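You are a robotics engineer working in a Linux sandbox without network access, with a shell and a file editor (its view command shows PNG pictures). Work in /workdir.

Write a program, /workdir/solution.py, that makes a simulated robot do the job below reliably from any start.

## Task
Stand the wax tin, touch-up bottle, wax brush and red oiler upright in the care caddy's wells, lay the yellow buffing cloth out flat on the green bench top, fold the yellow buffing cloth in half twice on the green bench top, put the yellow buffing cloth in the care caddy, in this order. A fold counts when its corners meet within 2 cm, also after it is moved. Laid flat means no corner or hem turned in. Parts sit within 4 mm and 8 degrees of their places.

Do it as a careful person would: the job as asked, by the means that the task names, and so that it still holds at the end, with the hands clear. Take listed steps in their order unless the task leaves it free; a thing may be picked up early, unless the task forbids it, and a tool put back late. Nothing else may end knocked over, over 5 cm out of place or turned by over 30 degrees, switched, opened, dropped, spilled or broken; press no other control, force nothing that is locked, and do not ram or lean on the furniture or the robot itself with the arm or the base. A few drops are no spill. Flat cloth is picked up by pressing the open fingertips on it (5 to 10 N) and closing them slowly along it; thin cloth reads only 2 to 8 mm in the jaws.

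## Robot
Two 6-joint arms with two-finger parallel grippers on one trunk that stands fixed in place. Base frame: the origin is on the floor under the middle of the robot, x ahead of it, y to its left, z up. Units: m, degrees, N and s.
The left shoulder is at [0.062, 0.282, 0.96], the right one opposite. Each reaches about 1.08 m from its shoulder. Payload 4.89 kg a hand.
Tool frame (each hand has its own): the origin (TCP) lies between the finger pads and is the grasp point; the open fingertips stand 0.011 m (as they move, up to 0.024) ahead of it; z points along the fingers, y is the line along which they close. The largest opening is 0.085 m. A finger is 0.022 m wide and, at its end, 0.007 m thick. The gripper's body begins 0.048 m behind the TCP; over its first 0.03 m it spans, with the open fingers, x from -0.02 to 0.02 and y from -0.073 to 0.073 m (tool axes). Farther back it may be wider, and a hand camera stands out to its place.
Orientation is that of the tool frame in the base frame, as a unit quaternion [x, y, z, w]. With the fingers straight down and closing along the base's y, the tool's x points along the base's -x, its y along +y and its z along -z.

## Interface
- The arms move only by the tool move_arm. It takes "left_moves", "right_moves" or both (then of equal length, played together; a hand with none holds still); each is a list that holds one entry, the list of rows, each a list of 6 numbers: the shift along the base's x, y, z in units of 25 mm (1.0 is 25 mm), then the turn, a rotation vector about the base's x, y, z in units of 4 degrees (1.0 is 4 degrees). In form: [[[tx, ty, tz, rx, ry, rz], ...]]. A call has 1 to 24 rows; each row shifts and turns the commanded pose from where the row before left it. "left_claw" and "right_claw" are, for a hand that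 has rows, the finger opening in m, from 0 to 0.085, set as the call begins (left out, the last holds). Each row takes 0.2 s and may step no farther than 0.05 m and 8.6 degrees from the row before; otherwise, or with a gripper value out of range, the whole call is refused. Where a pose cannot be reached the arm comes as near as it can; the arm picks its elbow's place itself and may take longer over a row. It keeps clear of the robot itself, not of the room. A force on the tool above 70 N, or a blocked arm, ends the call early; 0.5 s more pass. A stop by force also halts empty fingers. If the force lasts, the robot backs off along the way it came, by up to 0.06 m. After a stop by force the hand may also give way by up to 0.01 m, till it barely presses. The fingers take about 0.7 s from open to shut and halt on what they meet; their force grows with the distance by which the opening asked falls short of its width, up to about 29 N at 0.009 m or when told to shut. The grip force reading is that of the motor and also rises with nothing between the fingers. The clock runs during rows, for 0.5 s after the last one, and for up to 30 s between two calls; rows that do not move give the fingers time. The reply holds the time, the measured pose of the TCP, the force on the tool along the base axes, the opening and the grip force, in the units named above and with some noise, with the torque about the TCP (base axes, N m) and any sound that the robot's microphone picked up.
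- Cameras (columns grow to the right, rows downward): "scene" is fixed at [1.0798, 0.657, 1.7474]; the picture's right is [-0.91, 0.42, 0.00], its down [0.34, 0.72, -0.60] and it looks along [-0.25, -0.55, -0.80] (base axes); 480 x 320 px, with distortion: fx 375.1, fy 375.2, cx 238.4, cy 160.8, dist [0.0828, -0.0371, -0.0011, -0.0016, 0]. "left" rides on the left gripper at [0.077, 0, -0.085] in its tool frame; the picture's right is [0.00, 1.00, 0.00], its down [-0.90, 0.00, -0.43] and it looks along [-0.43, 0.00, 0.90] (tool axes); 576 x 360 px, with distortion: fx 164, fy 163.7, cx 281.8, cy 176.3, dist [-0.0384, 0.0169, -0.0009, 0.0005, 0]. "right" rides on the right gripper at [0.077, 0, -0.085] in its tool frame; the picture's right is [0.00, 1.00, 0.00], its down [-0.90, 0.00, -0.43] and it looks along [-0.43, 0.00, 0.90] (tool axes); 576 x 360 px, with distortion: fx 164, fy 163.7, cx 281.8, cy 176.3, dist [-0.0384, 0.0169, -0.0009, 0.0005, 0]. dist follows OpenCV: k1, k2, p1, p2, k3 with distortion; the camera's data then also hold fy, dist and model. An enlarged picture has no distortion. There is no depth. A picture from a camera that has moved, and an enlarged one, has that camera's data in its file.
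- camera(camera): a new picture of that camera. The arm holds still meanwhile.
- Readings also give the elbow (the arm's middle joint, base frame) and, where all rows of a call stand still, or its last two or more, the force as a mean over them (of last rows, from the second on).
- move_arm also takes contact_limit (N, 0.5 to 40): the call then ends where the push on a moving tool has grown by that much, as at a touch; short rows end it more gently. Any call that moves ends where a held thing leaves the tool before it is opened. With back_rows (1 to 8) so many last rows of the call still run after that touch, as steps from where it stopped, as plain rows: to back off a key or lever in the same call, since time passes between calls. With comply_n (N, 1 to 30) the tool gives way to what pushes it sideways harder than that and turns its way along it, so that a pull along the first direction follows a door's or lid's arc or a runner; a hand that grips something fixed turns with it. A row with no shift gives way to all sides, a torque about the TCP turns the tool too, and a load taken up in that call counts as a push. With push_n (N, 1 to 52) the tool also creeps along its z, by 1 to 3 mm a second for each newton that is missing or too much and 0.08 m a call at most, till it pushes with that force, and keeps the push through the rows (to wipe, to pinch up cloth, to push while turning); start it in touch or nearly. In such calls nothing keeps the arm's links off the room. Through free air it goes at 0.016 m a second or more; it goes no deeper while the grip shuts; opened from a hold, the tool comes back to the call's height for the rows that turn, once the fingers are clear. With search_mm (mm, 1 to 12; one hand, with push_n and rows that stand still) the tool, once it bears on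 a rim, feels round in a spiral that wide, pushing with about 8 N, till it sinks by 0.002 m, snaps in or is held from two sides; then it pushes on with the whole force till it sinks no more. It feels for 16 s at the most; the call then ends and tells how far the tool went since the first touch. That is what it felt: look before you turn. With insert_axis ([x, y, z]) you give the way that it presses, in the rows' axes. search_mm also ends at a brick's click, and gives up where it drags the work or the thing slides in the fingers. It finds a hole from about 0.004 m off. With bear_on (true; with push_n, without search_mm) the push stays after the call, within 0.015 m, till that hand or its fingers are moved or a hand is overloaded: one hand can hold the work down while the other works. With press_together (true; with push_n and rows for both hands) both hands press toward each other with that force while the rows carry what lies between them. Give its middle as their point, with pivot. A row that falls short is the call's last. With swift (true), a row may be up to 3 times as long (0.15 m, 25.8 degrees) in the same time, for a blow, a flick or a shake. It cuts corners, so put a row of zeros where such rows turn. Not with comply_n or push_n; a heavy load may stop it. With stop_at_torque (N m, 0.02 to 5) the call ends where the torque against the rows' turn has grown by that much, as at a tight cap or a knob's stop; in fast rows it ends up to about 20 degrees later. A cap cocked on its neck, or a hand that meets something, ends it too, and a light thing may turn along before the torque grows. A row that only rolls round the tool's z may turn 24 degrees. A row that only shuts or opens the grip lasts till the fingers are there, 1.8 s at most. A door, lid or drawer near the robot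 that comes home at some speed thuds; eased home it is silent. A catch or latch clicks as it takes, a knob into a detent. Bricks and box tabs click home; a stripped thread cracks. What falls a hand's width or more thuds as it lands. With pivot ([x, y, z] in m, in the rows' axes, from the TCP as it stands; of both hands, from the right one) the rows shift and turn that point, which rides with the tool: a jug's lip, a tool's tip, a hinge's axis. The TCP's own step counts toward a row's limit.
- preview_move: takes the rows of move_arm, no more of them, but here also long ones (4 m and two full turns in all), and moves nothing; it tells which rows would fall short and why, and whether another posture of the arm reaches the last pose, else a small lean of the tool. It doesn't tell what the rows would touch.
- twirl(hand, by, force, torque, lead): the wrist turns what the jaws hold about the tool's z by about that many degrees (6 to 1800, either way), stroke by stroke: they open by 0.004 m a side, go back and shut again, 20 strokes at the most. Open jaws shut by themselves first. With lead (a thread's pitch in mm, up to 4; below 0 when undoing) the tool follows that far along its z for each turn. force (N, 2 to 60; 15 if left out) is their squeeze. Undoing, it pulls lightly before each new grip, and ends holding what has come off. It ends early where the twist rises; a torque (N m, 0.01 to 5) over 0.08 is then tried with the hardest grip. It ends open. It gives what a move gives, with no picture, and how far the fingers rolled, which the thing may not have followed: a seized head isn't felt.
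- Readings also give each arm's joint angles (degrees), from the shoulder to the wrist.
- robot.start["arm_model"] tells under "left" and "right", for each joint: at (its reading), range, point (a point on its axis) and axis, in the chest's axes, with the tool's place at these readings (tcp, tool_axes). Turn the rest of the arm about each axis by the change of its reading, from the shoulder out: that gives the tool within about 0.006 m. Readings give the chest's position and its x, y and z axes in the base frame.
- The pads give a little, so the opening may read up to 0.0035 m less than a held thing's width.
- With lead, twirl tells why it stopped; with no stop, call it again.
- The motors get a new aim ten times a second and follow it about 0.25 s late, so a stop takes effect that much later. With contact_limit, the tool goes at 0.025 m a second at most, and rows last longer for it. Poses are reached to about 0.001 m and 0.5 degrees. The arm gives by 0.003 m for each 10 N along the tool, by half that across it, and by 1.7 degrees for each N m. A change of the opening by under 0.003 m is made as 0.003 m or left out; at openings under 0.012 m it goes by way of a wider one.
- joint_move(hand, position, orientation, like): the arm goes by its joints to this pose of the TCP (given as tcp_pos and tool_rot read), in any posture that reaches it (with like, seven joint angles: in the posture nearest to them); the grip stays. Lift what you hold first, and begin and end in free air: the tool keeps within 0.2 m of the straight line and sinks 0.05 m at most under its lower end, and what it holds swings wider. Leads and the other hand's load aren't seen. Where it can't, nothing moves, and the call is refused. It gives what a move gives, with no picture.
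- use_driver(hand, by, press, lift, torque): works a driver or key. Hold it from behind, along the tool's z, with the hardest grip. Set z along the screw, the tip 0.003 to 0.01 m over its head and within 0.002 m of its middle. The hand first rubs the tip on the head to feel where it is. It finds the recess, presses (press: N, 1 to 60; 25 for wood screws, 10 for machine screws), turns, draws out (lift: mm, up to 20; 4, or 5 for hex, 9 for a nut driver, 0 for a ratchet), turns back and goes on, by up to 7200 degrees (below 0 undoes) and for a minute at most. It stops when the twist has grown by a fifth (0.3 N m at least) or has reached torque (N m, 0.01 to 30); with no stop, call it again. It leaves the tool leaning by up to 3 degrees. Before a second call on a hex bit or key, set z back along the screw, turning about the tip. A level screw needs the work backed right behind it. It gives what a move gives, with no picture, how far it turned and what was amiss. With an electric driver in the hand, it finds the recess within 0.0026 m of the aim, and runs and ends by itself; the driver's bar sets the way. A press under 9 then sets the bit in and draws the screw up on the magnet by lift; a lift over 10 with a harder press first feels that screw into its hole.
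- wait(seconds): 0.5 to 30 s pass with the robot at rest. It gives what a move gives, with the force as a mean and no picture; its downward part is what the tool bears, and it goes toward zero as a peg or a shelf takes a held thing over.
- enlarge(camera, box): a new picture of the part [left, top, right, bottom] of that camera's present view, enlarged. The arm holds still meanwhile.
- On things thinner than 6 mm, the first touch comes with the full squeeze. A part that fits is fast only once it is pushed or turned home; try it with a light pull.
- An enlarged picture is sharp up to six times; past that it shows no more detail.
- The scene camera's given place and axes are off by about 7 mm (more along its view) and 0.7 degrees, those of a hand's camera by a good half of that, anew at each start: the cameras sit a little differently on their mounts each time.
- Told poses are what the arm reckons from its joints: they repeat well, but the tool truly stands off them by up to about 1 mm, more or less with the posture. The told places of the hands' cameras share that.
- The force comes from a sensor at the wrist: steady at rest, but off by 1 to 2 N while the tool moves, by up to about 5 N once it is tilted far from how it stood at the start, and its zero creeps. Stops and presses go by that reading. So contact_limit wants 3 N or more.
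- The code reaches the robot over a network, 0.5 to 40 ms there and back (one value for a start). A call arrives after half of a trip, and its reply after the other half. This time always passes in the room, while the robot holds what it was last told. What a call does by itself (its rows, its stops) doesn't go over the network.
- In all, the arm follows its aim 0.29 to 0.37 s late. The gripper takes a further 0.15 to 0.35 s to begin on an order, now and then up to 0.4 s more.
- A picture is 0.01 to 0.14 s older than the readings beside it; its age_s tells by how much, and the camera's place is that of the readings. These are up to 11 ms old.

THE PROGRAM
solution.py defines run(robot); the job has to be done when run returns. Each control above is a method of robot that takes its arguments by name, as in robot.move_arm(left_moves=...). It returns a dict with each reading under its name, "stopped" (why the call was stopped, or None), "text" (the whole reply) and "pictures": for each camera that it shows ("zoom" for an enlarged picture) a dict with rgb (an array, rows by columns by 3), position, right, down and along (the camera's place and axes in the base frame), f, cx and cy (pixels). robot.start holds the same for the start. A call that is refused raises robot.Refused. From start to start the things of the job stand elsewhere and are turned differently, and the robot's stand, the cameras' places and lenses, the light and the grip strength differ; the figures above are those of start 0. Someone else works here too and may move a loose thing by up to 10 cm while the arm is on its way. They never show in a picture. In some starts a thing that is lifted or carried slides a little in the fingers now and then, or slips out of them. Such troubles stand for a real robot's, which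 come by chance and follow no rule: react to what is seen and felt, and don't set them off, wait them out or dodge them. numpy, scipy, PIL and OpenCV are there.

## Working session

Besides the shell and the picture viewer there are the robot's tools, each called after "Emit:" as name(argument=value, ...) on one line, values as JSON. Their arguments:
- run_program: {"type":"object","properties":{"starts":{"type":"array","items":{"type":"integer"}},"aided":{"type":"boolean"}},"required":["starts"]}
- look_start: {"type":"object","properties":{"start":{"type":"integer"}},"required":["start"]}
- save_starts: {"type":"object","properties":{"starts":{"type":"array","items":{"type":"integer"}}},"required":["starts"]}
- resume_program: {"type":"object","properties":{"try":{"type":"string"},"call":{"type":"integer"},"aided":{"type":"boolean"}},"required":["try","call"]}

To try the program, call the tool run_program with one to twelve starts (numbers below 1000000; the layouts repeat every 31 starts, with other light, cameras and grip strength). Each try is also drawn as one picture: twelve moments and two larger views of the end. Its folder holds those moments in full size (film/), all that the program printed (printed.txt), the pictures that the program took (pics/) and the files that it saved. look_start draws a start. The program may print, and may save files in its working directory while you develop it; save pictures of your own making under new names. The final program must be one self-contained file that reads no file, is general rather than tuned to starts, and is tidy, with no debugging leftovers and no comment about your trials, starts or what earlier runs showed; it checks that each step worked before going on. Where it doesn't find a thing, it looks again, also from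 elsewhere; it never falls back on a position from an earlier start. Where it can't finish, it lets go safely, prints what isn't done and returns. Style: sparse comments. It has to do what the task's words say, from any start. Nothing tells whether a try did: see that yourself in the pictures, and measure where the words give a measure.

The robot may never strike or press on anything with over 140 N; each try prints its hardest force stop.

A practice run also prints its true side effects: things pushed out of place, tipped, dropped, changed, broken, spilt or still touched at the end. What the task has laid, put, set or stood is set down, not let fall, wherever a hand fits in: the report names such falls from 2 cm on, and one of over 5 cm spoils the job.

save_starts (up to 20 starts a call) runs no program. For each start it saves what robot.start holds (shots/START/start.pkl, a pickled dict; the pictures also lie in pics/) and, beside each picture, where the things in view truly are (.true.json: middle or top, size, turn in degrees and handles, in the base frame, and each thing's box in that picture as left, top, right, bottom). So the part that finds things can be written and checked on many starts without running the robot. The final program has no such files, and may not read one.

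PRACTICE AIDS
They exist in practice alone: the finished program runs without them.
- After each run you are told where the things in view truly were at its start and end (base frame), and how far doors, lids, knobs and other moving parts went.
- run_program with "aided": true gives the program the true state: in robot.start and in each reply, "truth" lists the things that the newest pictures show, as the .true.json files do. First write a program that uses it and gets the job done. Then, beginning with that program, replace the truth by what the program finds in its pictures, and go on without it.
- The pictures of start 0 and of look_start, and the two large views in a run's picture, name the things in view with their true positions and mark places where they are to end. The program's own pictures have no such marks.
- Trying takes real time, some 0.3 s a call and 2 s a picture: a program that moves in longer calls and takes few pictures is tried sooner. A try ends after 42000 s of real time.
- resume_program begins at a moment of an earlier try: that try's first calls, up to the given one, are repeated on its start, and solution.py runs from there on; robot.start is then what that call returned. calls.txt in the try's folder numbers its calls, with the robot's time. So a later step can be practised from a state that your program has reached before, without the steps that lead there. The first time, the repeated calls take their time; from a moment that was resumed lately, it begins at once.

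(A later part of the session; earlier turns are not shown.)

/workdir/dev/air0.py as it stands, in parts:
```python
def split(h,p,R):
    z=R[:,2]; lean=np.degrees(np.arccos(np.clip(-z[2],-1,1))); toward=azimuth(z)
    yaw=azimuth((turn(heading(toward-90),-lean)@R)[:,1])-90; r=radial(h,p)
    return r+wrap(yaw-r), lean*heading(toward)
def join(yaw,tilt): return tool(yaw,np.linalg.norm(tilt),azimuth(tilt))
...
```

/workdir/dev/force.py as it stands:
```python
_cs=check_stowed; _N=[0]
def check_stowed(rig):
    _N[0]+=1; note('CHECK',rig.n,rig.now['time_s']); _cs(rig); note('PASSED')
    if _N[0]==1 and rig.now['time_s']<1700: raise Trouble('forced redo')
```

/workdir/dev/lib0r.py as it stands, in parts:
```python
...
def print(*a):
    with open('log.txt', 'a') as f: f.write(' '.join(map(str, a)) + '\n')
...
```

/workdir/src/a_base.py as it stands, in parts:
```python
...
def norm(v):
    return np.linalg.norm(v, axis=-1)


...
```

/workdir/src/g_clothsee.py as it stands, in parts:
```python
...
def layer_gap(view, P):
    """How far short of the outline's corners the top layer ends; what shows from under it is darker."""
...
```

View /workdir/dev/m.png

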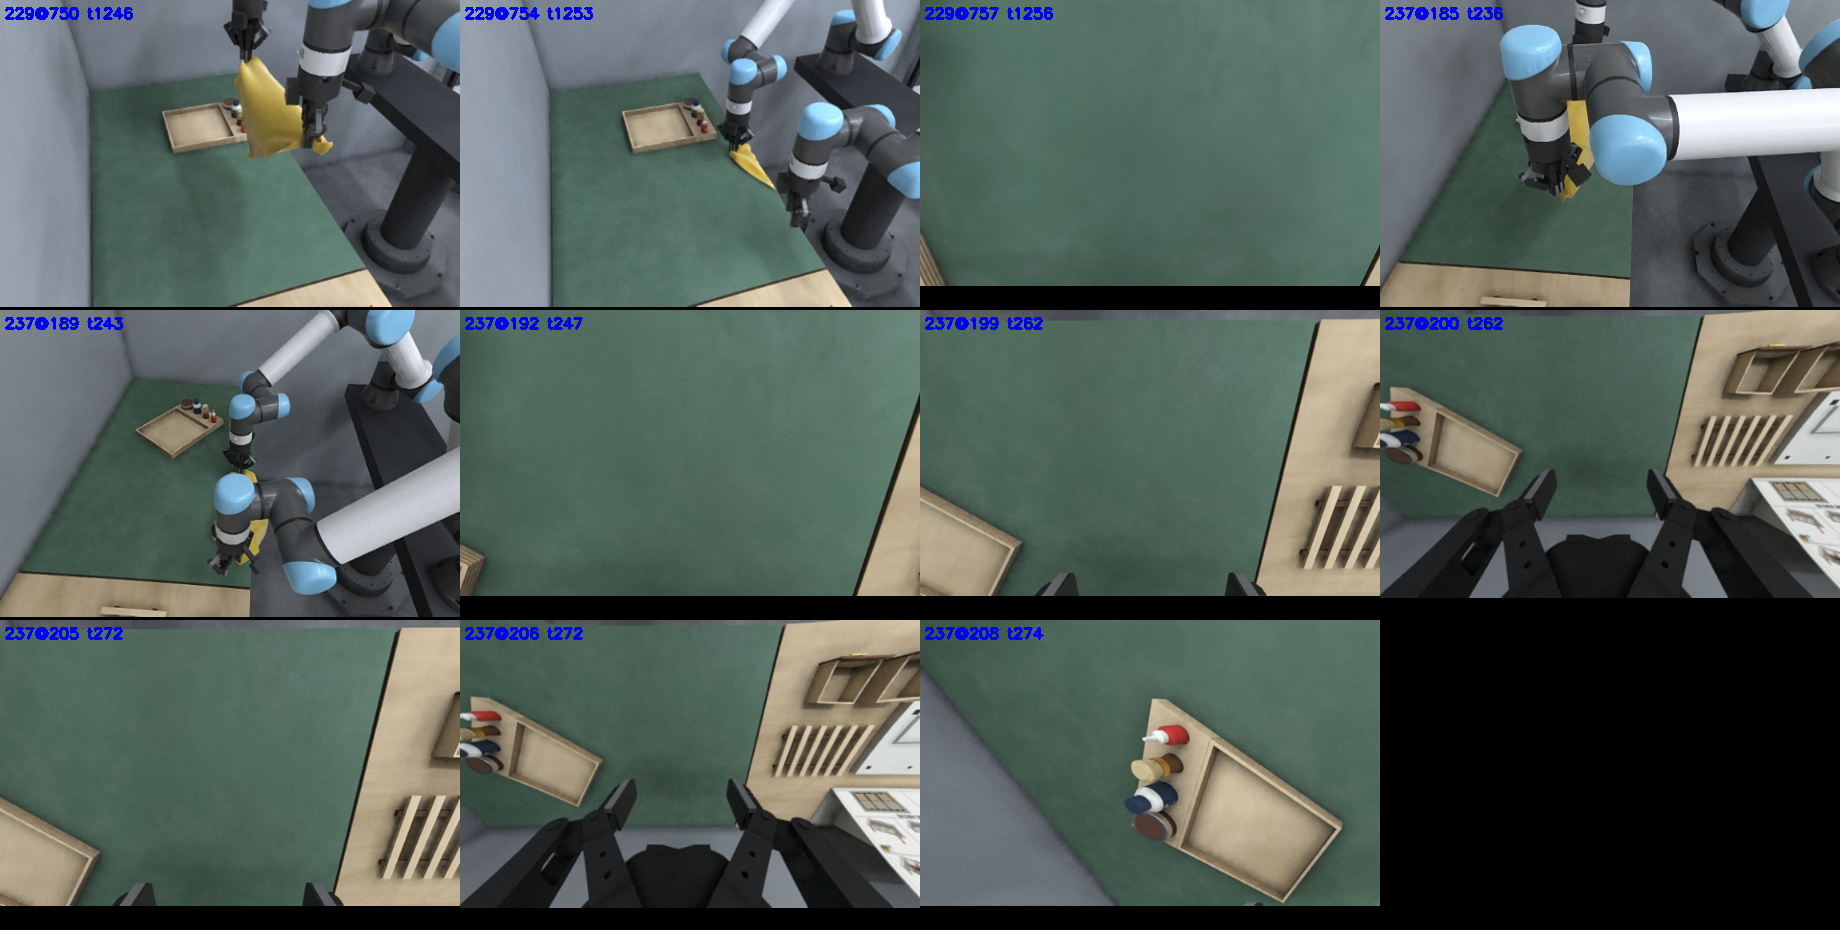

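```bash
cd /workdir
cat dev/rough.py; python3 dev/rough.py 059 2>&1 | tail -5 | cut -c1-200
```

```text
import sys,re,glob,math,numpy as np
rows=[]
for d in sorted(sum([glob.glob(f'runs/{r}_*') for r in sys.argv[1:]],[])):
    T=open(d+'/log.txt').read()
    if 'ITEMS DONE' not in T: continue
    st=None
    for l in T.split('ITEMS DONE')[1].split('\n'):
        w=l.split()
        if not w: continue
        if w[0]=='cloth':
            C=np.array(eval(l.strip()[6:l.strip().index(']]')+2])); o=float(re.search(r'\]\] ([\d.]+)',l).group(1))
            if st and st['k']==0: st['i']=np.argsort(C[:,1])[1:3]; st['k']=1
            elif st and st['k']==1: st['d']=np.linalg.norm((C[st['i'][0]]-C[st['i'][1]])[:2]); st['k']=2
        if w[0]=='taut':
            if st: st['T2']=float(w[1])
            elif float(w[1])>.315: st=dict(k=0,T=float(w[1]))
        if w[0]=='pinch' and st: st['w']=float(w[2])
        if w[0]=='TROUBLE': st=None
        if w[0]=='ROUND' and st: rows.append((st['d'],st['T'],st['w'],o)); st=None
print(' '.join('%d:T%d,w%.0f>%d'%(d/10+.5,T*100,w*1000,o*100) for d,T,w,o in sorted(rows)))
Traceback (most recent call last):
  File "/workdir/dev/rough.py", line 19, in <module>
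    if w[0]=='ROUND' and st: rows.append((st['d'],st['T'],st['w'],o)); st=None
                                                          ~~^^^^^
KeyError: 'w'
```

```bash
cd /workdir; cat > dev/rounds.py <<'E'
import sys,re,glob,numpy as np
def rounds(runs):
  for d in sorted(sum([glob.glob(f'runs/{r}_*') for r in runs],[])):
    T=open(d+'/log.txt').read()
    R=T.split('\nROUND ')
    for a,b in zip(R,R[1:]):
        op=re.findall(r'\]\] ([\d.]+) top',a); b0=b.split('\nFLAT')[0]
        ev=[]
        for l in b0.split('\n'):
            w=l.split()
            if not w: continue
            if w[0]=='corner':
                m=re.search(r'true (\d) off \[(.*)\]',l); o=np.array(m.group(2).split(),float) if m else np.zeros(3); last=(w[1][0].upper(),m.group(1) if m else '?',np.linalg.norm(o[:2]),float(re.search(r'flaw (\S+)',l).group(1)))
            if w[0]=='pinch': ev.append(('p',*last,float(w[2])*1000))
            if w[0]=='hangs': ev.append(('h',float(w[1])))
            if w[0]=='taut': ev.append(('T',float(w[1])))
            if w[0]=='lay': ev.append(('lay',w[1]))
            if w[0]=='TROUBLE': ev.append(('!',' '.join(w[2:5])))
            if w[0]=='cloth': ev.append(('c',np.array(eval(l.strip()[6:l.strip().index(']]')+2])),float(re.search(r'\]\] ([\d.]+)',l).group(1)),int(re.search(r't=(\d+)',l).group(1))))
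        yield d[5:8]+'_'+d[-3:],int(b.split()[0]),float(op[-1]) if op else 0,ev,'\nFLAT' in b
def fmt(ev):
    s=''
    for e in ev:
        if e[0]=='p': s+=' %s%s%s/%.0f'%(e[1],e[2],'~%d'%e[3] if e[3]>12 else '',e[5])
        elif e[0] in 'hT': s+=' %s%d'%(e[0],e[1]*100+.5)
        elif e[0]!='c': s+=' '+e[1][:12]
    return s
if __name__=='__main__':
    for d,k,o,ev,flat in rounds(sys.argv[1:]):
        c=[e for e in ev if e[0]=='c']
        if c and any(e[0]=='p' for e in ev): print(d[-3:],k,'t%d'%c[0][3],'%d:'%(o*100),fmt(ev),'>%d'%(c[-1][2]*100))
E
python3 dev/rounds.py 059
```

```text
226 0 t152 18:  L1~42/12 h30 R3/2 h37 L1~20/4 T36 L2/5 T19 away >42
226 1 t284 42:  L0/2 h38 R2~42/6 T36 L1~50/9 T22 away >60
226 2 t398 60:  L0/3 R3/3 T26 toward >100
226 0 t766 17:  L3~132/2 h27 R2/3 h35 L0~16/3 h38 R2/6 T40 L1~33/7 T25 away >44
226 1 t948 44:  L0/3 h39 R2/3 T39 L1/6 T28 away >90
226 2 t1076 90:  L1/2 R2/2 T27 toward much of the >18
226 3 t1142 18:  L2~82/7 h30 R0/4 h34 L2/3 h39 R0/4 T41 L1~35/2 T17 hands hold t >20
226 4 t1314 20:  L3~60/2 h23 R0/10 h20 L3~43/3 h35 R1/3 h34 L3~17/3 T38 L2/4 T21 away >69
226 5 t1532 69:  L3~17/4 R0/6 T25 toward >91
226 10 t1653 91:  L3~30/9 h37 R1/3 T38 L2/3 T21 away >63
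226 11 t1759 63:  L3~34/5 R0/2 T16 hands hold t >17
226 12 t1796 17:  L0~21/12 h23 R1/5 h37 L3~17/3 T34 L0/5 T18 hands hold t >15
226 13 t1928 15:  L3~36/7 h20 R0/3 h36 L2/11 h39 R0/3 T37 L1/4 T23 away >42
226 14 t2095 42:  L0/11 h35 R2~33/2 h33 L0/3 h41 R2/3 T42 L3~19/5 T22 away >77
226 15 t2279 77:  L0/2 R1/3 T24 toward >81
226 16 t2382 81:  L0/4 R1/6 T27 away >85
226 17 t2436 85:  L3/3 R2/4 T27 toward >100
226 0 t2822 15:  L1~187/5 h18 R2/8 h15 L3~177/13 h19 R2/2 h38 L3/5 T37 L0/9 T19 hands hold t >15
226 1 t3012 15:  L0~14/7 h30 R2~59/6 h33 L0~16/3 h36 R2~13/9 h36 L0/0 L0/2 T39 L3~45/3 arms would m >40
226 2 t3224 40:  L2~84/4 h36 R0/7 h41 L2/12 T42 >31
227 1 t228 17:  L3~85/8 h25 R0/8 h31 L2/4 h39 R0/3 T42 L1/3 T19 away >68
227 2 t429 68:  L2/3 R3/3 T27 toward >99
227 0 t806 17:  L3~162/4 h21 R0/2 h40 L2~15/14 T33 L1/4 T26 away >97
227 1 t990 97:  L2/7 R3/6 T27 toward >100
228 0 t237 17:  L3/2 h38 R1/2 T39 L2/3 T24 away >72
228 1 t360 72:  L3/6 R0/6 T18 hands hold t >20
228 2 t397 20:  L2~27/3 h33 R0/6 h34 L2~17/4 h34 R0/3 h35 L2/5 T41 L3~41/8 T27 away >39
228 3 t612 39:  L3~50/5 h22 R0~47/6 h37 L2~12/3 T31 L3~48/2 T21 away >42
228 4 t755 42:  L2/2 h39 R0/4 T39 L3~85/5 arms would m >40
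228 5 t847 40:  L2~108/5 h35 R0/3 h36 L2/3 h34 R0~48/6 h32 L2/3 T37 L1~57/7 arms would m >32
228 6 t1050 32:  L2~79/2 h37 R0/2 T34 L3~64/5 T27 away >68
228 7 t1167 68:  L2~47/4 R1/2 T21 toward >93
228 8 t1269 93:  L3~28/3 R0/4 T27 away >98
228 9 t1353 98:  L2/7 on trial lif L2/4 R1/4 T27 toward >99
228 10 t1482 99:  L2/2 R1/2 T27 away >89
228 11 t1537 89:  L3/6 R0/4 T28 toward >100
229 0 t164 18:  L3/3 h36 R1/1 R1/4 h34 L3/3 h41 R1/3 T40 L2~64/3 T16 hands hold t >18
229 1 t343 18:  L2~64/4 h32 R0/2 h40 L2~15/5 T40 L3/7 T30 away >89
229 2 t494 89:  L2/2 R1/6 T28 toward >100
229 0 t689 50:  L0~164/6 h32 R3/4 h34 L1~91/5 h29 R3~16/4 h25 L1~102/5 T29 away >32
229 1 t852 32:  L2/5 h30 R0/5 h30 L2~69/7 h25 R0/4 h29 L2~66/4 T29 away >34
229 2 t1016 34:  L3/3 h42 R1~18/7 T39 L2/8 T18 hands hold t >17
229 3 t1119 17:  L1~15/4 h32 R3/3 h36 L1~16/6 h34 R3/2 h38 L1/4 T38 cloth is not cloth is not cloth is not cloth is not cloth is not cloth is not cloth is not cloth is not cloth is not cloth is not cloth is not >18
230 0 t193 17:  L0~107/5 h32 R0~35/2 h25 L3/0 L3/2 h39 R1/3 T38 L2/3 T27 away >90
230 1 t394 90:  L3/3 R0/3 T27 toward >99
230 0 t649 26:  L2/6 h33 R0/0 on trial lif R0/3 h24 L2/4 h30 R0/3 h36 L2/2 T38 L3~16/4 T26 away >76
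230 1 t871 76:  L3/10 R0/2 T24 toward much of the >16
230 2 t936 16:  L0~64/3 h37 R2/3 T38 L1~37/2 T18 hands hold t >15
230 3 t1047 15:  L2~29/5 h30 R0/3 h39 L2~15/3 T38 L3/3 T27 away >51
230 4 t1184 51:  L0~31/4 h32 R2/3 h32 L0~60/4 h34 R2/3 h34 L0~30/6 T37 L3~62/0 on trial lif L3~60/2 T16 hands hold t >14
230 5 t1400 14:  L3~28/7 h16 R2/3 h40 L0~68/4 T31 L0/6 T41 away >45
230 6 t1540 45:  L0/4 h35 R2/3 h38 L0/4 T35 L1/4 T21 away >61
230 7 t1688 61:  L1~44/4 R3~37/2 T29 toward much of the >20
230 8 t1747 20:  L1~25/3 h29 R3~51/6 h33 L1~16/2 h42 R3~12/4 T36 L0~59/4 T22 away >66
230 9 t1922 66:  L1~61/2 R2/2 T17 hands hold t >24
230 10 t1964 24:  L3~55/3 h29 R1~35/2 h34 L3~47/10 h37 R1~20/2 T36 L2~65/2 T18 hands hold t >19
230 11 t2132 19:  L1~28/8 h23 R2~37/2 h35 L0~15/6 h37 R2~13/2 T39 L1/2 T28 away >71
230 12 t2335 71:  L0~16/7 on trial lif L0/2 R3~23/2 T24 toward >95
230 13 t2407 95:  L0~16/2 R3/2 T26 away >89
230 14 t2457 89:  L1/2 R2/7 T28 toward >100
230 0 t2714 26:  L2~226/3 h18 R0/4 h27 L2/5 h30 R0~80/3 h28 L2~21/6 T28 away >59
230 1 t2882 59:  L3/6 h38 R1~19/2 T38 L2~60/3 arms would m >49
230 2 t2979 49:  L3/3 h39 R1~19/3 T38 L2~32/3 T19 away >67
230 3 t3093 67:  L3~54/4 R0/2 T22 toward >91
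230 4 t3168 91:  L2~31/4 R1~20/2 T22 away >90
230 5 t3223 90:  L3/2 R0/4 T28 toward >100
231 0 t171 15:  L1~33/8 h20 R2/2 h39 L0~34/4 T38 L3/10 T24 away >74
231 1 t320 74:  L3~109/5 R1/3 T30 toward arms would m >24
231 2 t377 24:  L0~103/8 h23 R2/8 h38 L0/3 T41 L1~65/4 T28 away >41
231 3 t507 41:  L2/12 h38 R0/9 T42 L3~42/7 T27 away >42
231 4 t615 42:  L3~50/6 h24 R0~28/0 R0~39/11 h39 L2~36/4 T37 L1/5 T22 away >39
231 5 t757 39:  L1~27/6 h24 R0/2 h41 L2/3 T41 L1/2 T26 away >75
231 6 t900 75:  L2/2 R3~59/2 T21 toward >77
231 7 t973 77:  L1/3 R3~130/4 T27 away >59
231 8 t1009 59:  L2/3 h42 R0~43/8 T40 L1~20/2 arms would m >30
231 9 t1110 30:  L3~22/2 h36 R3~32/2 h38 L1/2 T38 L0~39/4 T21 away >70
231 10 t1240 70:  L1~66/13 R2/2 T23 toward >89
231 11 t1314 89:  L0/5 R1~56/3 T28 away >79
231 12 t1362 79:  L3~15/5 R2/6 T26 toward >100
231 0 t1659 51:  L3~146/6 h27 R2/12 h39 L0~16/4 T42 L1/3 T27 away >93
231 1 t1808 93:  L0/6 R3~25/2 T24 toward >83
231 2 t1880 83:  L0/3 R3/2 T26 away >90
231 3 t1931 90:  L1/3 R2/4 T28 toward >100
231 0 t2296 18:  L3~173/4 h19 R3~18/0 R3~18/1 R3~18/7 h24 L2~149/9 h18 R3/2 h39 L1/5 T35 L2/4 T21 away >51
231 1 t2520 51:  L0~32/5 h40 R2/3 T41 L1/4 T24 away >66
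231 2 t2641 66:  L0~31/13 R3/3 T28 toward >100
232 0 t160 16:  L3~68/10 h27 R0~46/5 h33 L3/8 h41 R1/3 T38 L2~28/3 T20 away >63
232 1 t334 63:  L3/7 R0/2 T21 toward >85
232 2 t431 85:  L2/3 R3/12 T26 away >76
232 3 t481 76:  L1/6 R0/2 T28 toward >100
232 0 t852 17:  L1~75/3 h42 R3/8 T37 L2/7 T26 away >90
232 1 t972 90:  L1/8 R0/2 T28 toward >100
233 0 t244 16:  L1~55/12 h31 R3/3 h35 L1~23/12 h40 R3/3 T42 L2/2 T29 away >97
233 1 t427 97:  L1/6 R0/2 T28 toward >99
233 0 t802 16:  L3~92/8 h15 R1~24/6 h29 L3~82/4 h32 R1/4 h26 L3~69/4 T28 away >28
233 1 t974 28:  L1~25/4 h36 R3~54/6 h30 L1~31/3 h34 R3~33/4 h40 L1~30/3 T39 L2/3 T23 away >72
233 2 t1182 72:  L1/5 R0/2 T20 toward >90
233 3 t1262 90:  L2/8 R1~91/4 T30 away >74
233 4 t1310 74:  L3~12/6 R0/2 T27 toward >100
233 0 t1494 50:  L0/6 h27 R3~82/7 h29 L0~13/4 h26 R2~65/7 h23 L0/2 T28 away >44
233 1 t1656 44:  L0~21/5 h33 R2/3 h36 L0~55/3 h36 R2/3 h38 L0/3 T42 L3~97/3 arms would m >33
233 2 t1858 33:  L3~98/3 h32 R1~34/10 h41 L3~74/4 T33 L2~35/8 T26 away >73
233 3 t2001 73:  L3~56/2 R0/2 T18 hands hold t >17
233 4 t2036 17:  L0~31/9 h19 R1/7 h38 L3/5 T37 L2~29/2 T26 away >80
233 5 t2186 80:  L3/6 R0/6 T27 toward >100
233 6 t2311 100:  L3/2 R0/3 T28 away >97
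233 7 t2385 97:  L2/4 R1/4 T28 toward >100
234 0 t156 17:  L1~25/8 h23 R2/2 h43 L0/4 T42 L3/2 T26 away >91
234 1 t310 91:  L0/6 R1/5 T27 toward >100
234 0 t674 16:  L1~60/3 h15 R2~65/5 h15 L2/6 h23 R1~29/5 h24 L3/4 T32 L2~23/3 T17 hands hold t >16
234 1 t873 16:  L2~37/6 h26 R0/2 h37 L2/4 T42 L3/2 T23 away >48
234 2 t1013 48:  L1~117/7 h29 R0/6 h39 L2/3 T40 L3/3 T22 away >86
234 3 t1168 86:  L2/3 R1/7 T28 toward >99
235 0 t176 19:  L1~32/5 h23 R3/2 h36 L1~33/2 h33 R3~34/2 h36 L1~34/3 T37 L2/8 T18 hands hold t >17
235 1 t377 17:  L1~85/8 h25 R0~14/2 h38 L2/3 T40 L1~31/2 T26 away >83
235 2 t531 83:  L2/3 R1/6 T27 toward >100
235 3 t653 100:  L2/2 R1/2 T28 away >89
235 4 t706 89:  L3/2 R0/6 T27 toward >100
235 0 t1077 17:  L3/7 h28 R0~14/8 h30 L2~13/3 h33 R1~44/7 h26 L3/3 T29 away >49
235 1 t1250 49:  L2/4 h33 R0~45/6 h31 L2~16/3 h34 R0~35/6 h32 L2~16/6 T36 L3~34/4 T22 away >39
235 2 t1444 39:  L2/4 h39 R0~67/5 T37 L3~31/5 T20 away >37
235 3 t1545 37:  L3~17/4 h24 R0/5 h38 L2/3 T40 L3~34/3 T24 away >46
235 4 t1695 46:  L2/3 h41 R0/3 T41 L1~41/7 T15 hands hold t >15
235 5 t1803 15:  L2~63/6 h26 R1~46/3 h37 L3~32/4 T34 L0~18/6 T22 away >78
235 6 t1951 78:  L3~56/2 R2/2 T21 toward >83
235 7 t2011 83:  L2/2 h39 R0~20/5 T38 L3~33/2 T25 away >67
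235 8 t2133 67:  L2/3 R1~31/3 T27 toward >100
235 9 t2265 100:  L2/2 R1/5 T28 away >94
235 10 t2334 94:  L3/7 R0/5 T27 toward >100
236 0 t220 17:  L1~34/4 h29 R3~75/4 h30 L1/4 h37 R3~61/8 T38 L0~43/4 T20 away >64
236 1 t407 64:  L1~17/6 R2/6 T23 toward >92
236 2 t481 92:  L1/2 R2/3 T28 away >95
236 3 t535 95:  L0/3 R3/3 T28 toward >100
236 0 t802 27:  L2~226/3 h16 R1/3 h41 L2/2 T41 L3/4 T26 away >42
236 1 t938 42:  L3~34/6 h25 R0~28/3 h33 L2~24/4 h29 R0~36/4 h37 L2~30/3 T36 L1~39/2 T19 hands hold t >19
236 2 t1144 19:  L1~17/4 h15 R0~27/2 h42 L2/3 T41 L3~46/2 T17 hands hold t >16
236 3 t1281 16:  L1~88/5 h26 R2/2 h35 L0/4 h35 R2/2 h39 L0/3 T41 L3~31/6 T22 away >39
236 4 t1478 39:  L2/2 h39 R0~12/2 T42 L1/4 T25 away >46
236 5 t1579 46:  L3~44/3 h24 R0~43/4 h37 L2/3 T37 cloth is not >25
236 6 t1697 25:  L0~24/3 h36 R2~58/4 h32 L0/3 h32 R2/3 h37 L0~12/4 T40 L1~19/3 T21 away >72
236 7 t1916 72:  L0~50/3 R1/2 T22 toward >88
236 8 t1990 88:  L3~17/6 R2/2 T25 away >91
236 9 t2038 91:  L0/3 R1/2 T27 toward >100
236 10 t2168 100:  L0/2 R1/3 T28 away >94
236 11 t2220 94:  L3/3 R2/5 T26 toward >100
236 0 t2404 50:  L3~161/6 h28 R1/4 h32 L3~53/6 h30 R1~34/8 h28 L0~34/3 T28 away >27
236 1 t2578 27:  L2~15/4 h21 R2/4 h32 L1/2 h35 R3~23/4 h30 L1~20/3 T33 L0~25/2 arms would m >39
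236 2 t2768 39:  L1/4 h39 R3~18/3 T38 L0/3 T20 away >59
236 3 t2866 59:  L2/2 h38 R0~46/7 T40 L1/2 T23 away >70
236 4 t2985 70:  L2/4 R3/2 T26 toward >100
237 0 t167 17:  L3/3 h34 R1/4 h37 L3/7 T41 cloth is not cloth is not >20
```

```bash
cd /workdir; ls; wc -l src/*; cat src/h_cloth.py
```

```text
dev
pics
runs
shots
solution.py
src
start0
   83 src/a_base.py
  125 src/b_arm.py
  127 src/c_view.py
  254 src/d_rig.py
  284 src/e_see.py
  361 src/f_items.py
  118 src/g_clothsee.py
  421 src/h_cloth.py
  244 src/i_fold.py
   81 src/z_run.py
 2098 total


# ---------------------------------------------------------------- handling the cloth

JAW = .044
INSET = .032
PRESS = .0015 * UP  # the arm gives this much under about 5 N
ROUNDS = 24


def caddy_left(world):
    return caddy_points(world.caddy[None], cube(vec(0, 0), *CADDY_HALF), 0)[0, :, 1].max()


def work_middle(world):
    """Where the cloth is to lie flat: at the front of the bench, left of the caddy."""
    return above((world.front + .2, min(max(caddy_left(world) + .26, .11), world.left - .2)), 0)


def holds(rig, hand):
    return .0012 < rig.width(hand) < .018


def need_hold(rig, *hands):
    for hand in hands:
        if not holds(rig, hand):
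            raise Trouble(f'the cloth is not in the {hand} hand')


def survey(rig, spot=None, half=.25, hand='left', yaw=0):
    """Look down on the cloth, from elsewhere if it is not wholly in view; gives the picture and the outline."""
    spot = work_middle(rig.world) if spot is None else spot
    if not holds(rig, OTHER[hand]):
        rig.park(OTHER[hand])
    rig.rise([hand], .12)
    for _ in range(3):
        x, y, _ = spot + .02 * heading(yaw)
        eye = above((min(x, .95), SIDE[hand] * np.clip(SIDE[hand] * y, 0, .5)), .14 + half / 2)
        rig.reach(hand, pointing(hand, eye, yaw), .085)
        view = rig.picture(hand, cube(spot, half, half, 0))
        try:
            P = outline(view)
            if view.shows(P).all():
                break
        except Trouble:
            pass
        P = outline(rig.picture(hand))
        spot, half = (P.min(0) + P.max(0)) / 2, half + .04
    else:
        raise Trouble('the cloth is not wholly in view')
    show_cloth(rig, view, P)  #DEV
    return view, P


def on_cloth(point, yaw, lean, jaw):
    """The pose with both fingertips on the bench, either side of a point."""
    R = tool(yaw, lean)
    edge = .0095 * np.clip(lean / 10, -1, 1) * R[:, 0]
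    return above(point, .001) - edge - tip(jaw) * R[:, 2], R


def corner_pose(rig, hand, corner, facing, jaw=JAW):
    """Astride the hem that runs most nearly along a heading, clear of the corner's tip, the outer finger just off it."""
    half = np.clip(corner.angle / 2, 20, 45)
    options = [(abs(wrap(yaw - facing)) / 2 + abs(lean), side, yaw, lean) for side in (1, -1) for lean in range(-39, 40, 3)
               for yaw in azimuth(corner.inward) + side * half + vec(0, 180)]
    for _, side, yaw, lean in sorted(options):
        hem = azimuth(corner.inward) + side * half
        pose = on_cloth(corner.point + INSET * heading(hem) + (jaw / 2 - .002) * heading(hem - 90 * side), yaw, lean, jaw)
        if (reachable(hand, pose, 20) and reachable(hand, shifted(pose, .125 * UP), 12)
                and rig.world.clearance(arm_balls(hand, pose, jaw)) > .003
                and not (holds(rig, OTHER[hand]) and min(rig.room(hand, shifted(pose, z * UP)) for z in (0, .04, .09)) < .016)):
            return pose
    raise Trouble(f'the {hand} hand cannot get at the corner at {corner.point.round(2)}')


def line_pose(rig, hand, point, along, jaw):
    """Astride a line, as upright as the arm allows."""
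    for lean in range(0, 40, 2):
        for yaw in sorted(azimuth(along) + vec(0, 180), key=lambda yaw: abs(wrap(yaw - radial(hand, point)))):
            pose = on_cloth(point, yaw, lean, jaw)
            if (reachable(hand, pose) and reachable(hand, shifted(pose, .2 * UP), 10)
                    and rig.world.clearance(arm_balls(hand, pose, jaw)) > .003):
                return pose
    raise Trouble(f'the {hand} hand cannot get at the cloth')


def closer_look(rig, hand, corner, slack=.03):
    view = rig.picture(hand, cube(corner.point, slack + .03, slack + .03, 0))
    P = outline(view)
    if norm(P - corner.point).min() > slack:
        raise Trouble('the corner is not where it was')
    near = [c for c in corners_of(view, P) if norm(c.point - corner.point) < slack + .005]
    corner = min(near, key=lambda c: c.flaw + norm(c.point - corner.point) / .015,
                 default=corner._replace(point=P[np.argmin(norm(P - corner.point))]))
    show_corner(rig, hand, view, corner)  #DEV
    return corner


def touch_down(rig, poses, jaw):
    """Set the fingertips on the cloth; gives the poses at which they met it."""
    rig.move({hand: [shifted(pose, .05 * UP), shifted(pose, .012 * UP)] for hand, pose in poses.items()},
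             .14, dict.fromkeys(poses, jaw))
    for hand, pose in poses.items():
        rig.move({hand: [shifted(pose, -.006 * UP)]}, touch=4)
    return {hand: (rig.pose(hand)[0] - pose[0])[2] * UP for hand, pose in poses.items()}


def press_and_close(rig, poses, jaw):
    """Press the open fingertips on the cloth, close them along it and try the hold with a short lift."""
    touch_down(rig, poses, jaw)
    rig.still(dict.fromkeys(poses, jaw), 1, push_n=7)
    rig.still(dict.fromkeys(poses, 0), 3, push_n=7)
    note('   pinch', *['%s %.4f lean %.0f' % (h, rig.width(h), angle(p[1][:, 2], -UP)) for h, p in poses.items()])  #DEV
    with suppress(Trouble):
        rig.rise(poses, .016, speed=.05)
        return all(holds(rig, hand) for hand in poses)
    note('TROUBLE lost on trial lift')  #DEV
    return False


def pinch(rig, hand, corner, facing):
    """Take a corner, with a larger bite after each miss; gives the corner as last seen."""
    for jaw in (JAW, .054, .066):
        rig.rise([hand], .085)
        rig.reach(hand, shifted(corner_pose(rig, hand, corner, facing, jaw), .09 * UP), .07)
        corner = closer_look(rig, hand, corner)
        if press_and_close(rig, {hand: corner_pose(rig, hand, corner, facing, jaw)}, jaw):
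            return corner
        rig.still({hand: jaw})
    raise Trouble('the corner will not be pinched')


def let_go(rig, *hands, jaw=JAW):
    rig.still({hand: jaw for hand in hands}, 4)
    rig.rise(hands, .09, speed=.15)


def slide(rig, paths, jaw):
    """Press fingertips on the cloth and lead them through poses; a hand that holds it lets go only in its turn."""
    depth = {}
    for hand, path in paths.items():
        if holds(rig, hand):
            let_go(rig, hand, jaw=.05)
        rig.reach(hand, shifted(path[0], .07 * UP), jaw)
        depth.update(touch_down(rig, {hand: path[0]}, jaw))
    note('   slide', {h: (round(depth[h][2] * 1000, 1), rig.now[h + '_wrist_force'][2], round(norm(attitude(h, p[-1])[1]))) for h, p in paths.items()})  #DEV
    rig.move({hand: [shifted(pose, depth[hand] - PRESS) for pose in path] for hand, path in paths.items()}, .05, rest=1)
    note('   slid', {h: rig.now[h + '_wrist_force'] for h in paths})  #DEV
    rig.rise(paths, .07, speed=.15)


def carry(rig, stops, speed=.2):
    """Lead the holding hands through stops: for each hand a list of (fingertip point, yaw)."""
    rig.move({hand: [pointing(hand, *stop) for stop in path] for hand, path in stops.items()}, speed)
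    need_hold(rig, *stops)


def carry_between(rig, middles, length, speed=.15):
    """The same for both hands side by side, a length apart."""
    carry(rig, {hand: [(middle + vec(0, s * length / 2, 0), rig.yaw(hand)) for middle in middles]
                for hand, s in SIDE.items()}, speed)


def stretch(rig):
    """Hold the cloth up between the hands and draw it just taut; gives the span."""
    middle = work_middle(rig.world) + (-.03, 0, .35)
    rig.rise(SIDE, .06)
    line, start = rig.tips('left') - rig.tips('right'), (rig.tips('left') + rig.tips('right')) / 2
    length, slant = norm(line), azimuth(line)
    slack = np.clip(length - .01, min(length, .2), .3)
    carry(rig, {hand: [(start + t * (middle - start) + s * (length + t * (slack - length)) / 2 * heading(slant + t * (90 - slant)),
                        rig.yaw(hand) + t * (90 - slant)) for t in (.25, .5, .75, 1)] for hand, s in SIDE.items()})
    rig.move({hand: [pointing(hand, middle + vec(0, s * .21, 0), rig.yaw(hand))] for hand, s in SIDE.items()}, .007, touch=3)
    need_hold(rig, *SIDE)
    length = norm(rig.tips('left') - rig.tips('right'))
    note('   taut %.3f' % length, rig.width('left'), rig.width('right'), 'yaws %.0f %.0f' % (rig.yaw('left'), rig.yaw('right')), 'F', rig.now['left_wrist_force'][1], rig.now['right_wrist_force'][1])  #DEV
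    show_cloth(rig)  #DEV
    if length < .19:
        raise Trouble('the hands hold the cloth too close together')
    return length - .006


def hanging_length(rig, hand):
    """How far the cloth hangs below a hand, seen from the other one."""
    top = rig.tips(hand)
    view = rig.picture(OTHER[hand])
    rays = view.ray(yellow_contour(view))
    level = unit((top - view.pos) * (1, 1, 0))
    heights = view.pos[2] + rays[:, 2] * ((top - view.pos) @ level) / np.maximum(rays @ level, .1)
    return float(np.clip(top[2] - heights.min(), .15, .46))


def take_tip(rig, hand, spot, way, facing):
    """Look round a spot and pinch the corner that sticks out farthest along a way."""
    rig.rise([hand], .1)
    for _ in range(3):
        rig.reach(hand, pointing(hand, above(spot + (.02, 0, 0) + .02 * way, .16), 0), .085)
        view = rig.picture(hand, cube(spot, .14, .14, 0))
        P = outline(view)
        spot = P[np.argmax(P @ way)]
        if view.shows(cube(spot, .015, .015, 0)).all():
            break
    tips = [c for c in corners_of(view, P) if (spot - c.point) @ way < .07 and c.inward @ way < 0]
    keep(view, tips, None, 'tip')  #DEV
    return pinch(rig, hand, max(tips, key=lambda c: c.point @ way / .012 - c.flaw, default=Corner(spot, -way)), facing)


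def draw_out(rig, corner):
    """Hang the cloth up, trail it and take its end, hand over hand, till opposite corners are held."""
    hand = 'left'
    corner = pinch(rig, hand, corner, azimuth(corner.inward) + 30)
    for last in (False, False, False, True):
        way = vec(0, SIDE[hand], 0)
        spot = above((rig.world.front + .15, min(work_middle(rig.world)[1] - .14 * SIDE[hand], .32)), 0)
        yaw = wrap(rig.yaw(hand) + azimuth(-way) - azimuth(corner.inward))
        watch = spot + (-.22, 0, .24) - .16 * way
        rig.rise([hand], .12)
        rig.reach(OTHER[hand], (watch, tool(azimuth(spot - watch), 65)), .085)
        rig.move({hand: [pointing(hand, above(spot, .48), yaw)]}, rest=2)
        need_hold(rig, hand)
        length = hanging_length(rig, hand)
        note('   hangs %.3f' % length, hand)  #DEV
        show_cloth(rig)  #DEV
        whole = last or length > .365
        stops = [(0, length + .01), (.08, length - .05), (.22, length - .1), (.3, max(length - .22, .06))]
        carry(rig, {hand: [(above(spot + ahead * way, height), yaw) for ahead, height in stops]}, .16)
        if not whole:
            carry(rig, {hand: [(above(spot + .3 * way, .012), yaw)]})
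            let_go(rig, hand)
            rig.park(hand)
        hand = OTHER[hand]
        corner = take_tip(rig, hand, spot + .06 * way, -way, -60 * SIDE[hand])
        if whole:
            return


def take_hem(rig, length):
    """Lay the cloth down doubled over the held diagonal and move the left hand to its far corner."""
    middle = work_middle(rig.world)
    carry_between(rig, [middle + (x, 0, z) for x, z in ((0, .29), (-.06, .21), (-.14, .05), (-.14, .008))], length)
    let_go(rig, 'left')
    show_cloth(rig)  #DEV
    take_tip(rig, 'left', middle + (.04, 0, 0), vec(1, 0, 0), -135)


def lay_away(rig, length):
    """With a hem taut between the hands, draw the cloth over the front edge onto the bench."""
    edge = above((rig.world.front, work_middle(rig.world)[1]), 0)
    carry_between(rig, [edge + (x, 0, z) for x, z in ((-.04, .345), (-.04, .26), (.335, .008))], length)
    show_cloth(rig)  #DEV
    let_go(rig, *SIDE)


def lay_toward(rig, length):
    """Trail the cloth toward the front edge and let the held hem drop over it, so that the pinches open."""
    edge = above((rig.world.front, work_middle(rig.world)[1]), 0)
    far = min(np.sqrt(1.06 ** 2 - (edge[1] - length / 2 + .42) ** 2) + .06 - edge[0], .37)
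    carry_between(rig, [edge + (far, 0, .345)], length, .18)
    rig.call('wait', seconds=1.)
    carry_between(rig, [edge + (x, 0, z) for x, z in ((far, .325), (far - .12, .25), (.02, .04), (-.04, .005))], length, .2)
    show_cloth(rig)  #DEV
    let_go(rig, 'left', jaw=.05)
    P = survey(rig, work_middle(rig.world) - (.04, 0, 0))[1]
    note('   on bench %.2f' % (area(np.maximum(P, (edge[0], -9, 0))) / CLOTH ** 2))  #DEV
    if area(np.maximum(P, (edge[0], -9, 0))) < .52 * CLOTH ** 2:
        raise Trouble('too much of the cloth hangs over the edge')
    draw_back(rig, P)


def inner_points(P):
    """A raster of points over an outline, and how far inside it each lies."""
    points = grid(*[np.arange(low, high + .001, .004) for low, high in zip(P.min(0), P.max(0))]).reshape(-1, 3)
    polygon = P[::3, :2].astype(np.float32)
    return points, np.array([cv2.pointPolygonTest(polygon, (x, y), True) for x, y, _ in points])


def draw_back(rig, P):
    """Press the fingertips on the far corners and draw the cloth clear of the front edge."""
    points, inside = inner_points(P)
    left, right = [points[np.argmax(points @ (1, s, 0) + 9 * np.minimum(inside, .028))] for s in SIDE.values()]
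    if norm(left - right) < .14:
        raise Trouble('the far hem is bunched up')
    paths, middle = {}, max((left[1] + right[1]) / 2, caddy_left(rig.world) + CLOTH / 2 + .015)
    for (hand, s), here in zip(SIDE.items(), (left, right)):
        there = vec(rig.world.front + CLOTH, middle + s * (norm(left - right) + .001) / 2, 0)
        options = ([on_cloth(point - (0, s * inward, 0), radial(hand, there), lean, .03) for point in np.linspace(here, there, 4)]
                   for inward in (0, .02, .04, .06) for lean in range(0, 50, 3))
        paths[hand] = next((path for path in options if reachable(hand, shifted(path[-1], .07 * UP))
                            and min(rig.world.clearance(arm_balls(hand, pose, .03)) for pose in path) > .006), None)
        if not paths[hand]:
            raise Trouble(f'the {hand} hand cannot draw the cloth back')
    slide(rig, paths, .03)


def stroke_out(rig, corner, inward):
    """Stroke outward just above the cloth and press its corner, which may have curled up."""
    hand = 'left' if corner[1] > 0 else 'right'
    yaw = radial(hand, corner) + wrap(azimuth(inward) + 90 - radial(hand, corner), 180)
    end = pointing(hand, above(corner + .008 * inward, .001), yaw)
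    start = shifted(end, .06 * inward)
    rig.park(OTHER[hand])
    rig.rise([hand], .06)
    depth = touch_down(rig, {hand: start}, 0)[hand]
    rig.move({hand: [shifted(start, depth + .003 * UP), shifted(end, depth + .003 * UP), shifted(end, depth - PRESS)]}, .05, rest=8)
    rig.rise([hand], .06)


def hem_pairs(rig, corners, shortest):
    """Pairs of corners (left hand's, right hand's) that may end one hem, likeliest first."""
    pairs = []
    for a, b in product(corners, corners):
        line = a.point - b.point
        way = np.sign(cross(line, a.inward + b.inward)[2])
        if shortest < norm(line) < CLOTH + .03 and 10 < azimuth(line) < 150:
            try:
                poses = [corner_pose(rig, hand, c, azimuth(-SIDE[hand] * line)) for hand, c in zip(SIDE, (a, b))]
            except Trouble:
                continue
            if gap(*[arm_balls(hand, pose, .07) for hand, pose in zip(SIDE, poses)]) > .025:
                square = (angle(a.inward, heading(azimuth(-line) - 45 * way))
                          + angle(b.inward, heading(azimuth(line) + 45 * way)))
                askew = sum(abs(R[:, 1] @ unit(line)) for _, R in poses)
                remote = max(a.point[0], b.point[0]) - rig.world.front
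                pairs.append((a.flaw + b.flaw + (abs(CLOTH - norm(line)) + remote) / .05 + square / 40 + 2 * askew + way, a, b))
    note('   pairs', [(round(float(p[0]), 1), int(1000 * norm(p[1].point - p[2].point)), round(float(p[1].point[0] + p[2].point[0]) / 2, 2)) for p in sorted(pairs, key=lambda pair: pair[0])[:3]])  #DEV
    return [pair[1:] for pair in sorted(pairs, key=lambda pair: pair[0])]


def bring_home(rig, hand):
    """Lift the held cloth clear of everything and lower it onto the free part of the bench."""
    middle = work_middle(rig.world)
    rig.rise([hand], .2, speed=.15)
    stops = above(rig.tips(hand), .46), middle + .46 * UP, middle + .28 * UP, middle + (0, SIDE[hand] * .08, .015)
    carry(rig, {hand: [(stop, rig.yaw(hand)) for stop in stops]}, .16)


def give_up_hold(rig):
    """Let go of the cloth where it lies safe, and draw both hands back."""
    held = [hand for hand in SIDE if holds(rig, hand)]
    keeper = next((hand for hand in held if rig.tips(hand)[2] > BENCH_Z + .1 or rig.tips(hand)[0] < rig.world.front - .02), None)
    for hand in sorted(SIDE, key=lambda hand: hand == keeper):
        if hand == keeper:
            with suppress(Trouble):
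                bring_home(rig, hand)
        with suppress(Trouble):
            rig.still({hand: max(rig.width(hand), JAW)}, 4)
            rig.park(hand)


def fetch(rig):
    """Bring back a cloth that has come to lie in the caddy or beside it, out of the left hand's reach."""
    world = rig.world
    P = survey(rig, tray_middle(world), .3, 'right')[1]
    spots, inside = inner_points(P)
    room = np.minimum(np.maximum(world.caddy_distance(spots), -world.tray_distance(spots)), distance_to_posts(world, spots, None) / 2)
    spot = spots[np.argmax(np.minimum(inside, room - .015))]
    pose = shifted(line_pose(rig, 'right', spot, heading(world.caddy[2] + 90), .06), (ground(world, 'wax tin', spot) - BENCH_Z) * UP)
    rig.reach('right', shifted(pose, .12 * UP), .06)
    if not press_and_close(rig, {'right': pose}, .06):
        raise Trouble('the cloth will not be pinched')
    bring_home(rig, 'right')
    let_go(rig, 'right')


def inspect(rig):
    """Look at the cloth; if it lies open, draw it clear of the front edge and stroke out its corners."""
    view, P = survey(rig)
    if area(P) > .7 * CLOTH ** 2 and P[:, 0].min() < rig.world.front + .005:
        note('   redraw')  #DEV
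        draw_back(rig, P)
        view, P = survey(rig)
    Q = quadrangle(P)
    if Q is not None and area(P) > .93 * CLOTH ** 2:
        misfit(P, CLOTH, CLOTH)  #DEV
        rough = Q if area(P) > .97 * CLOTH ** 2 else Q[bluntness(P, Q) > .008]
        for corner in rough[np.argsort(-rough[:, 1])]:
            note('   brush')  #DEV
            stroke_out(rig, corner, unit(Q.mean(0) - corner))
        if len(rough):
            view, P = survey(rig)
    return view, P


def spread(rig):
    """Lay the cloth out flat: roughly at first, then in passes from its two near corners."""
    mishaps = passes = 0
    for _ in range(ROUNDS):
        try:
            view, P = inspect(rig)
            note('ROUND', _, 'call', rig.n)  #DEV
            if misfit(P, CLOTH, CLOTH) < 1.1:
                return
            corners = corners_of(view, P)
            promising = area(P) > .6 * CLOTH ** 2 and passes < 7 and mishaps < 3
            pairs = hem_pairs(rig, corners[:8], .3 if passes else .2) if promising else []
            if pairs:
                a, b = pairs[mishaps // 2 % len(pairs)]
                pinch(rig, 'left', a, azimuth(b.point - a.point))
                pinch(rig, 'right', b, azimuth(a.point - b.point))
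                passes += 1
            elif corners:
                draw_out(rig, corners[mishaps % len(corners)])
                passes = 0
            else:
                raise Trouble('the cloth shows no corner')
            length = stretch(rig)
            if length > (.315 if pairs else .29):
                take_hem(rig, length)
                passes, length = 0, stretch(rig)
            note('   lay', 'toward' if passes % 2 else 'away')  #DEV
            # Laying away turns the cloth over, which brings up what is tucked under.
            (lay_toward if passes % 2 else lay_away)(rig, length)
            mishaps = 0
        except Trouble:
            note('TROUBLE', __import__('sys').exc_info()[1])  #DEV
            give_up_hold(rig)
            mishaps += 1
            if mishaps > 6:
                raise
    raise Trouble('the cloth does not lie flat')
```

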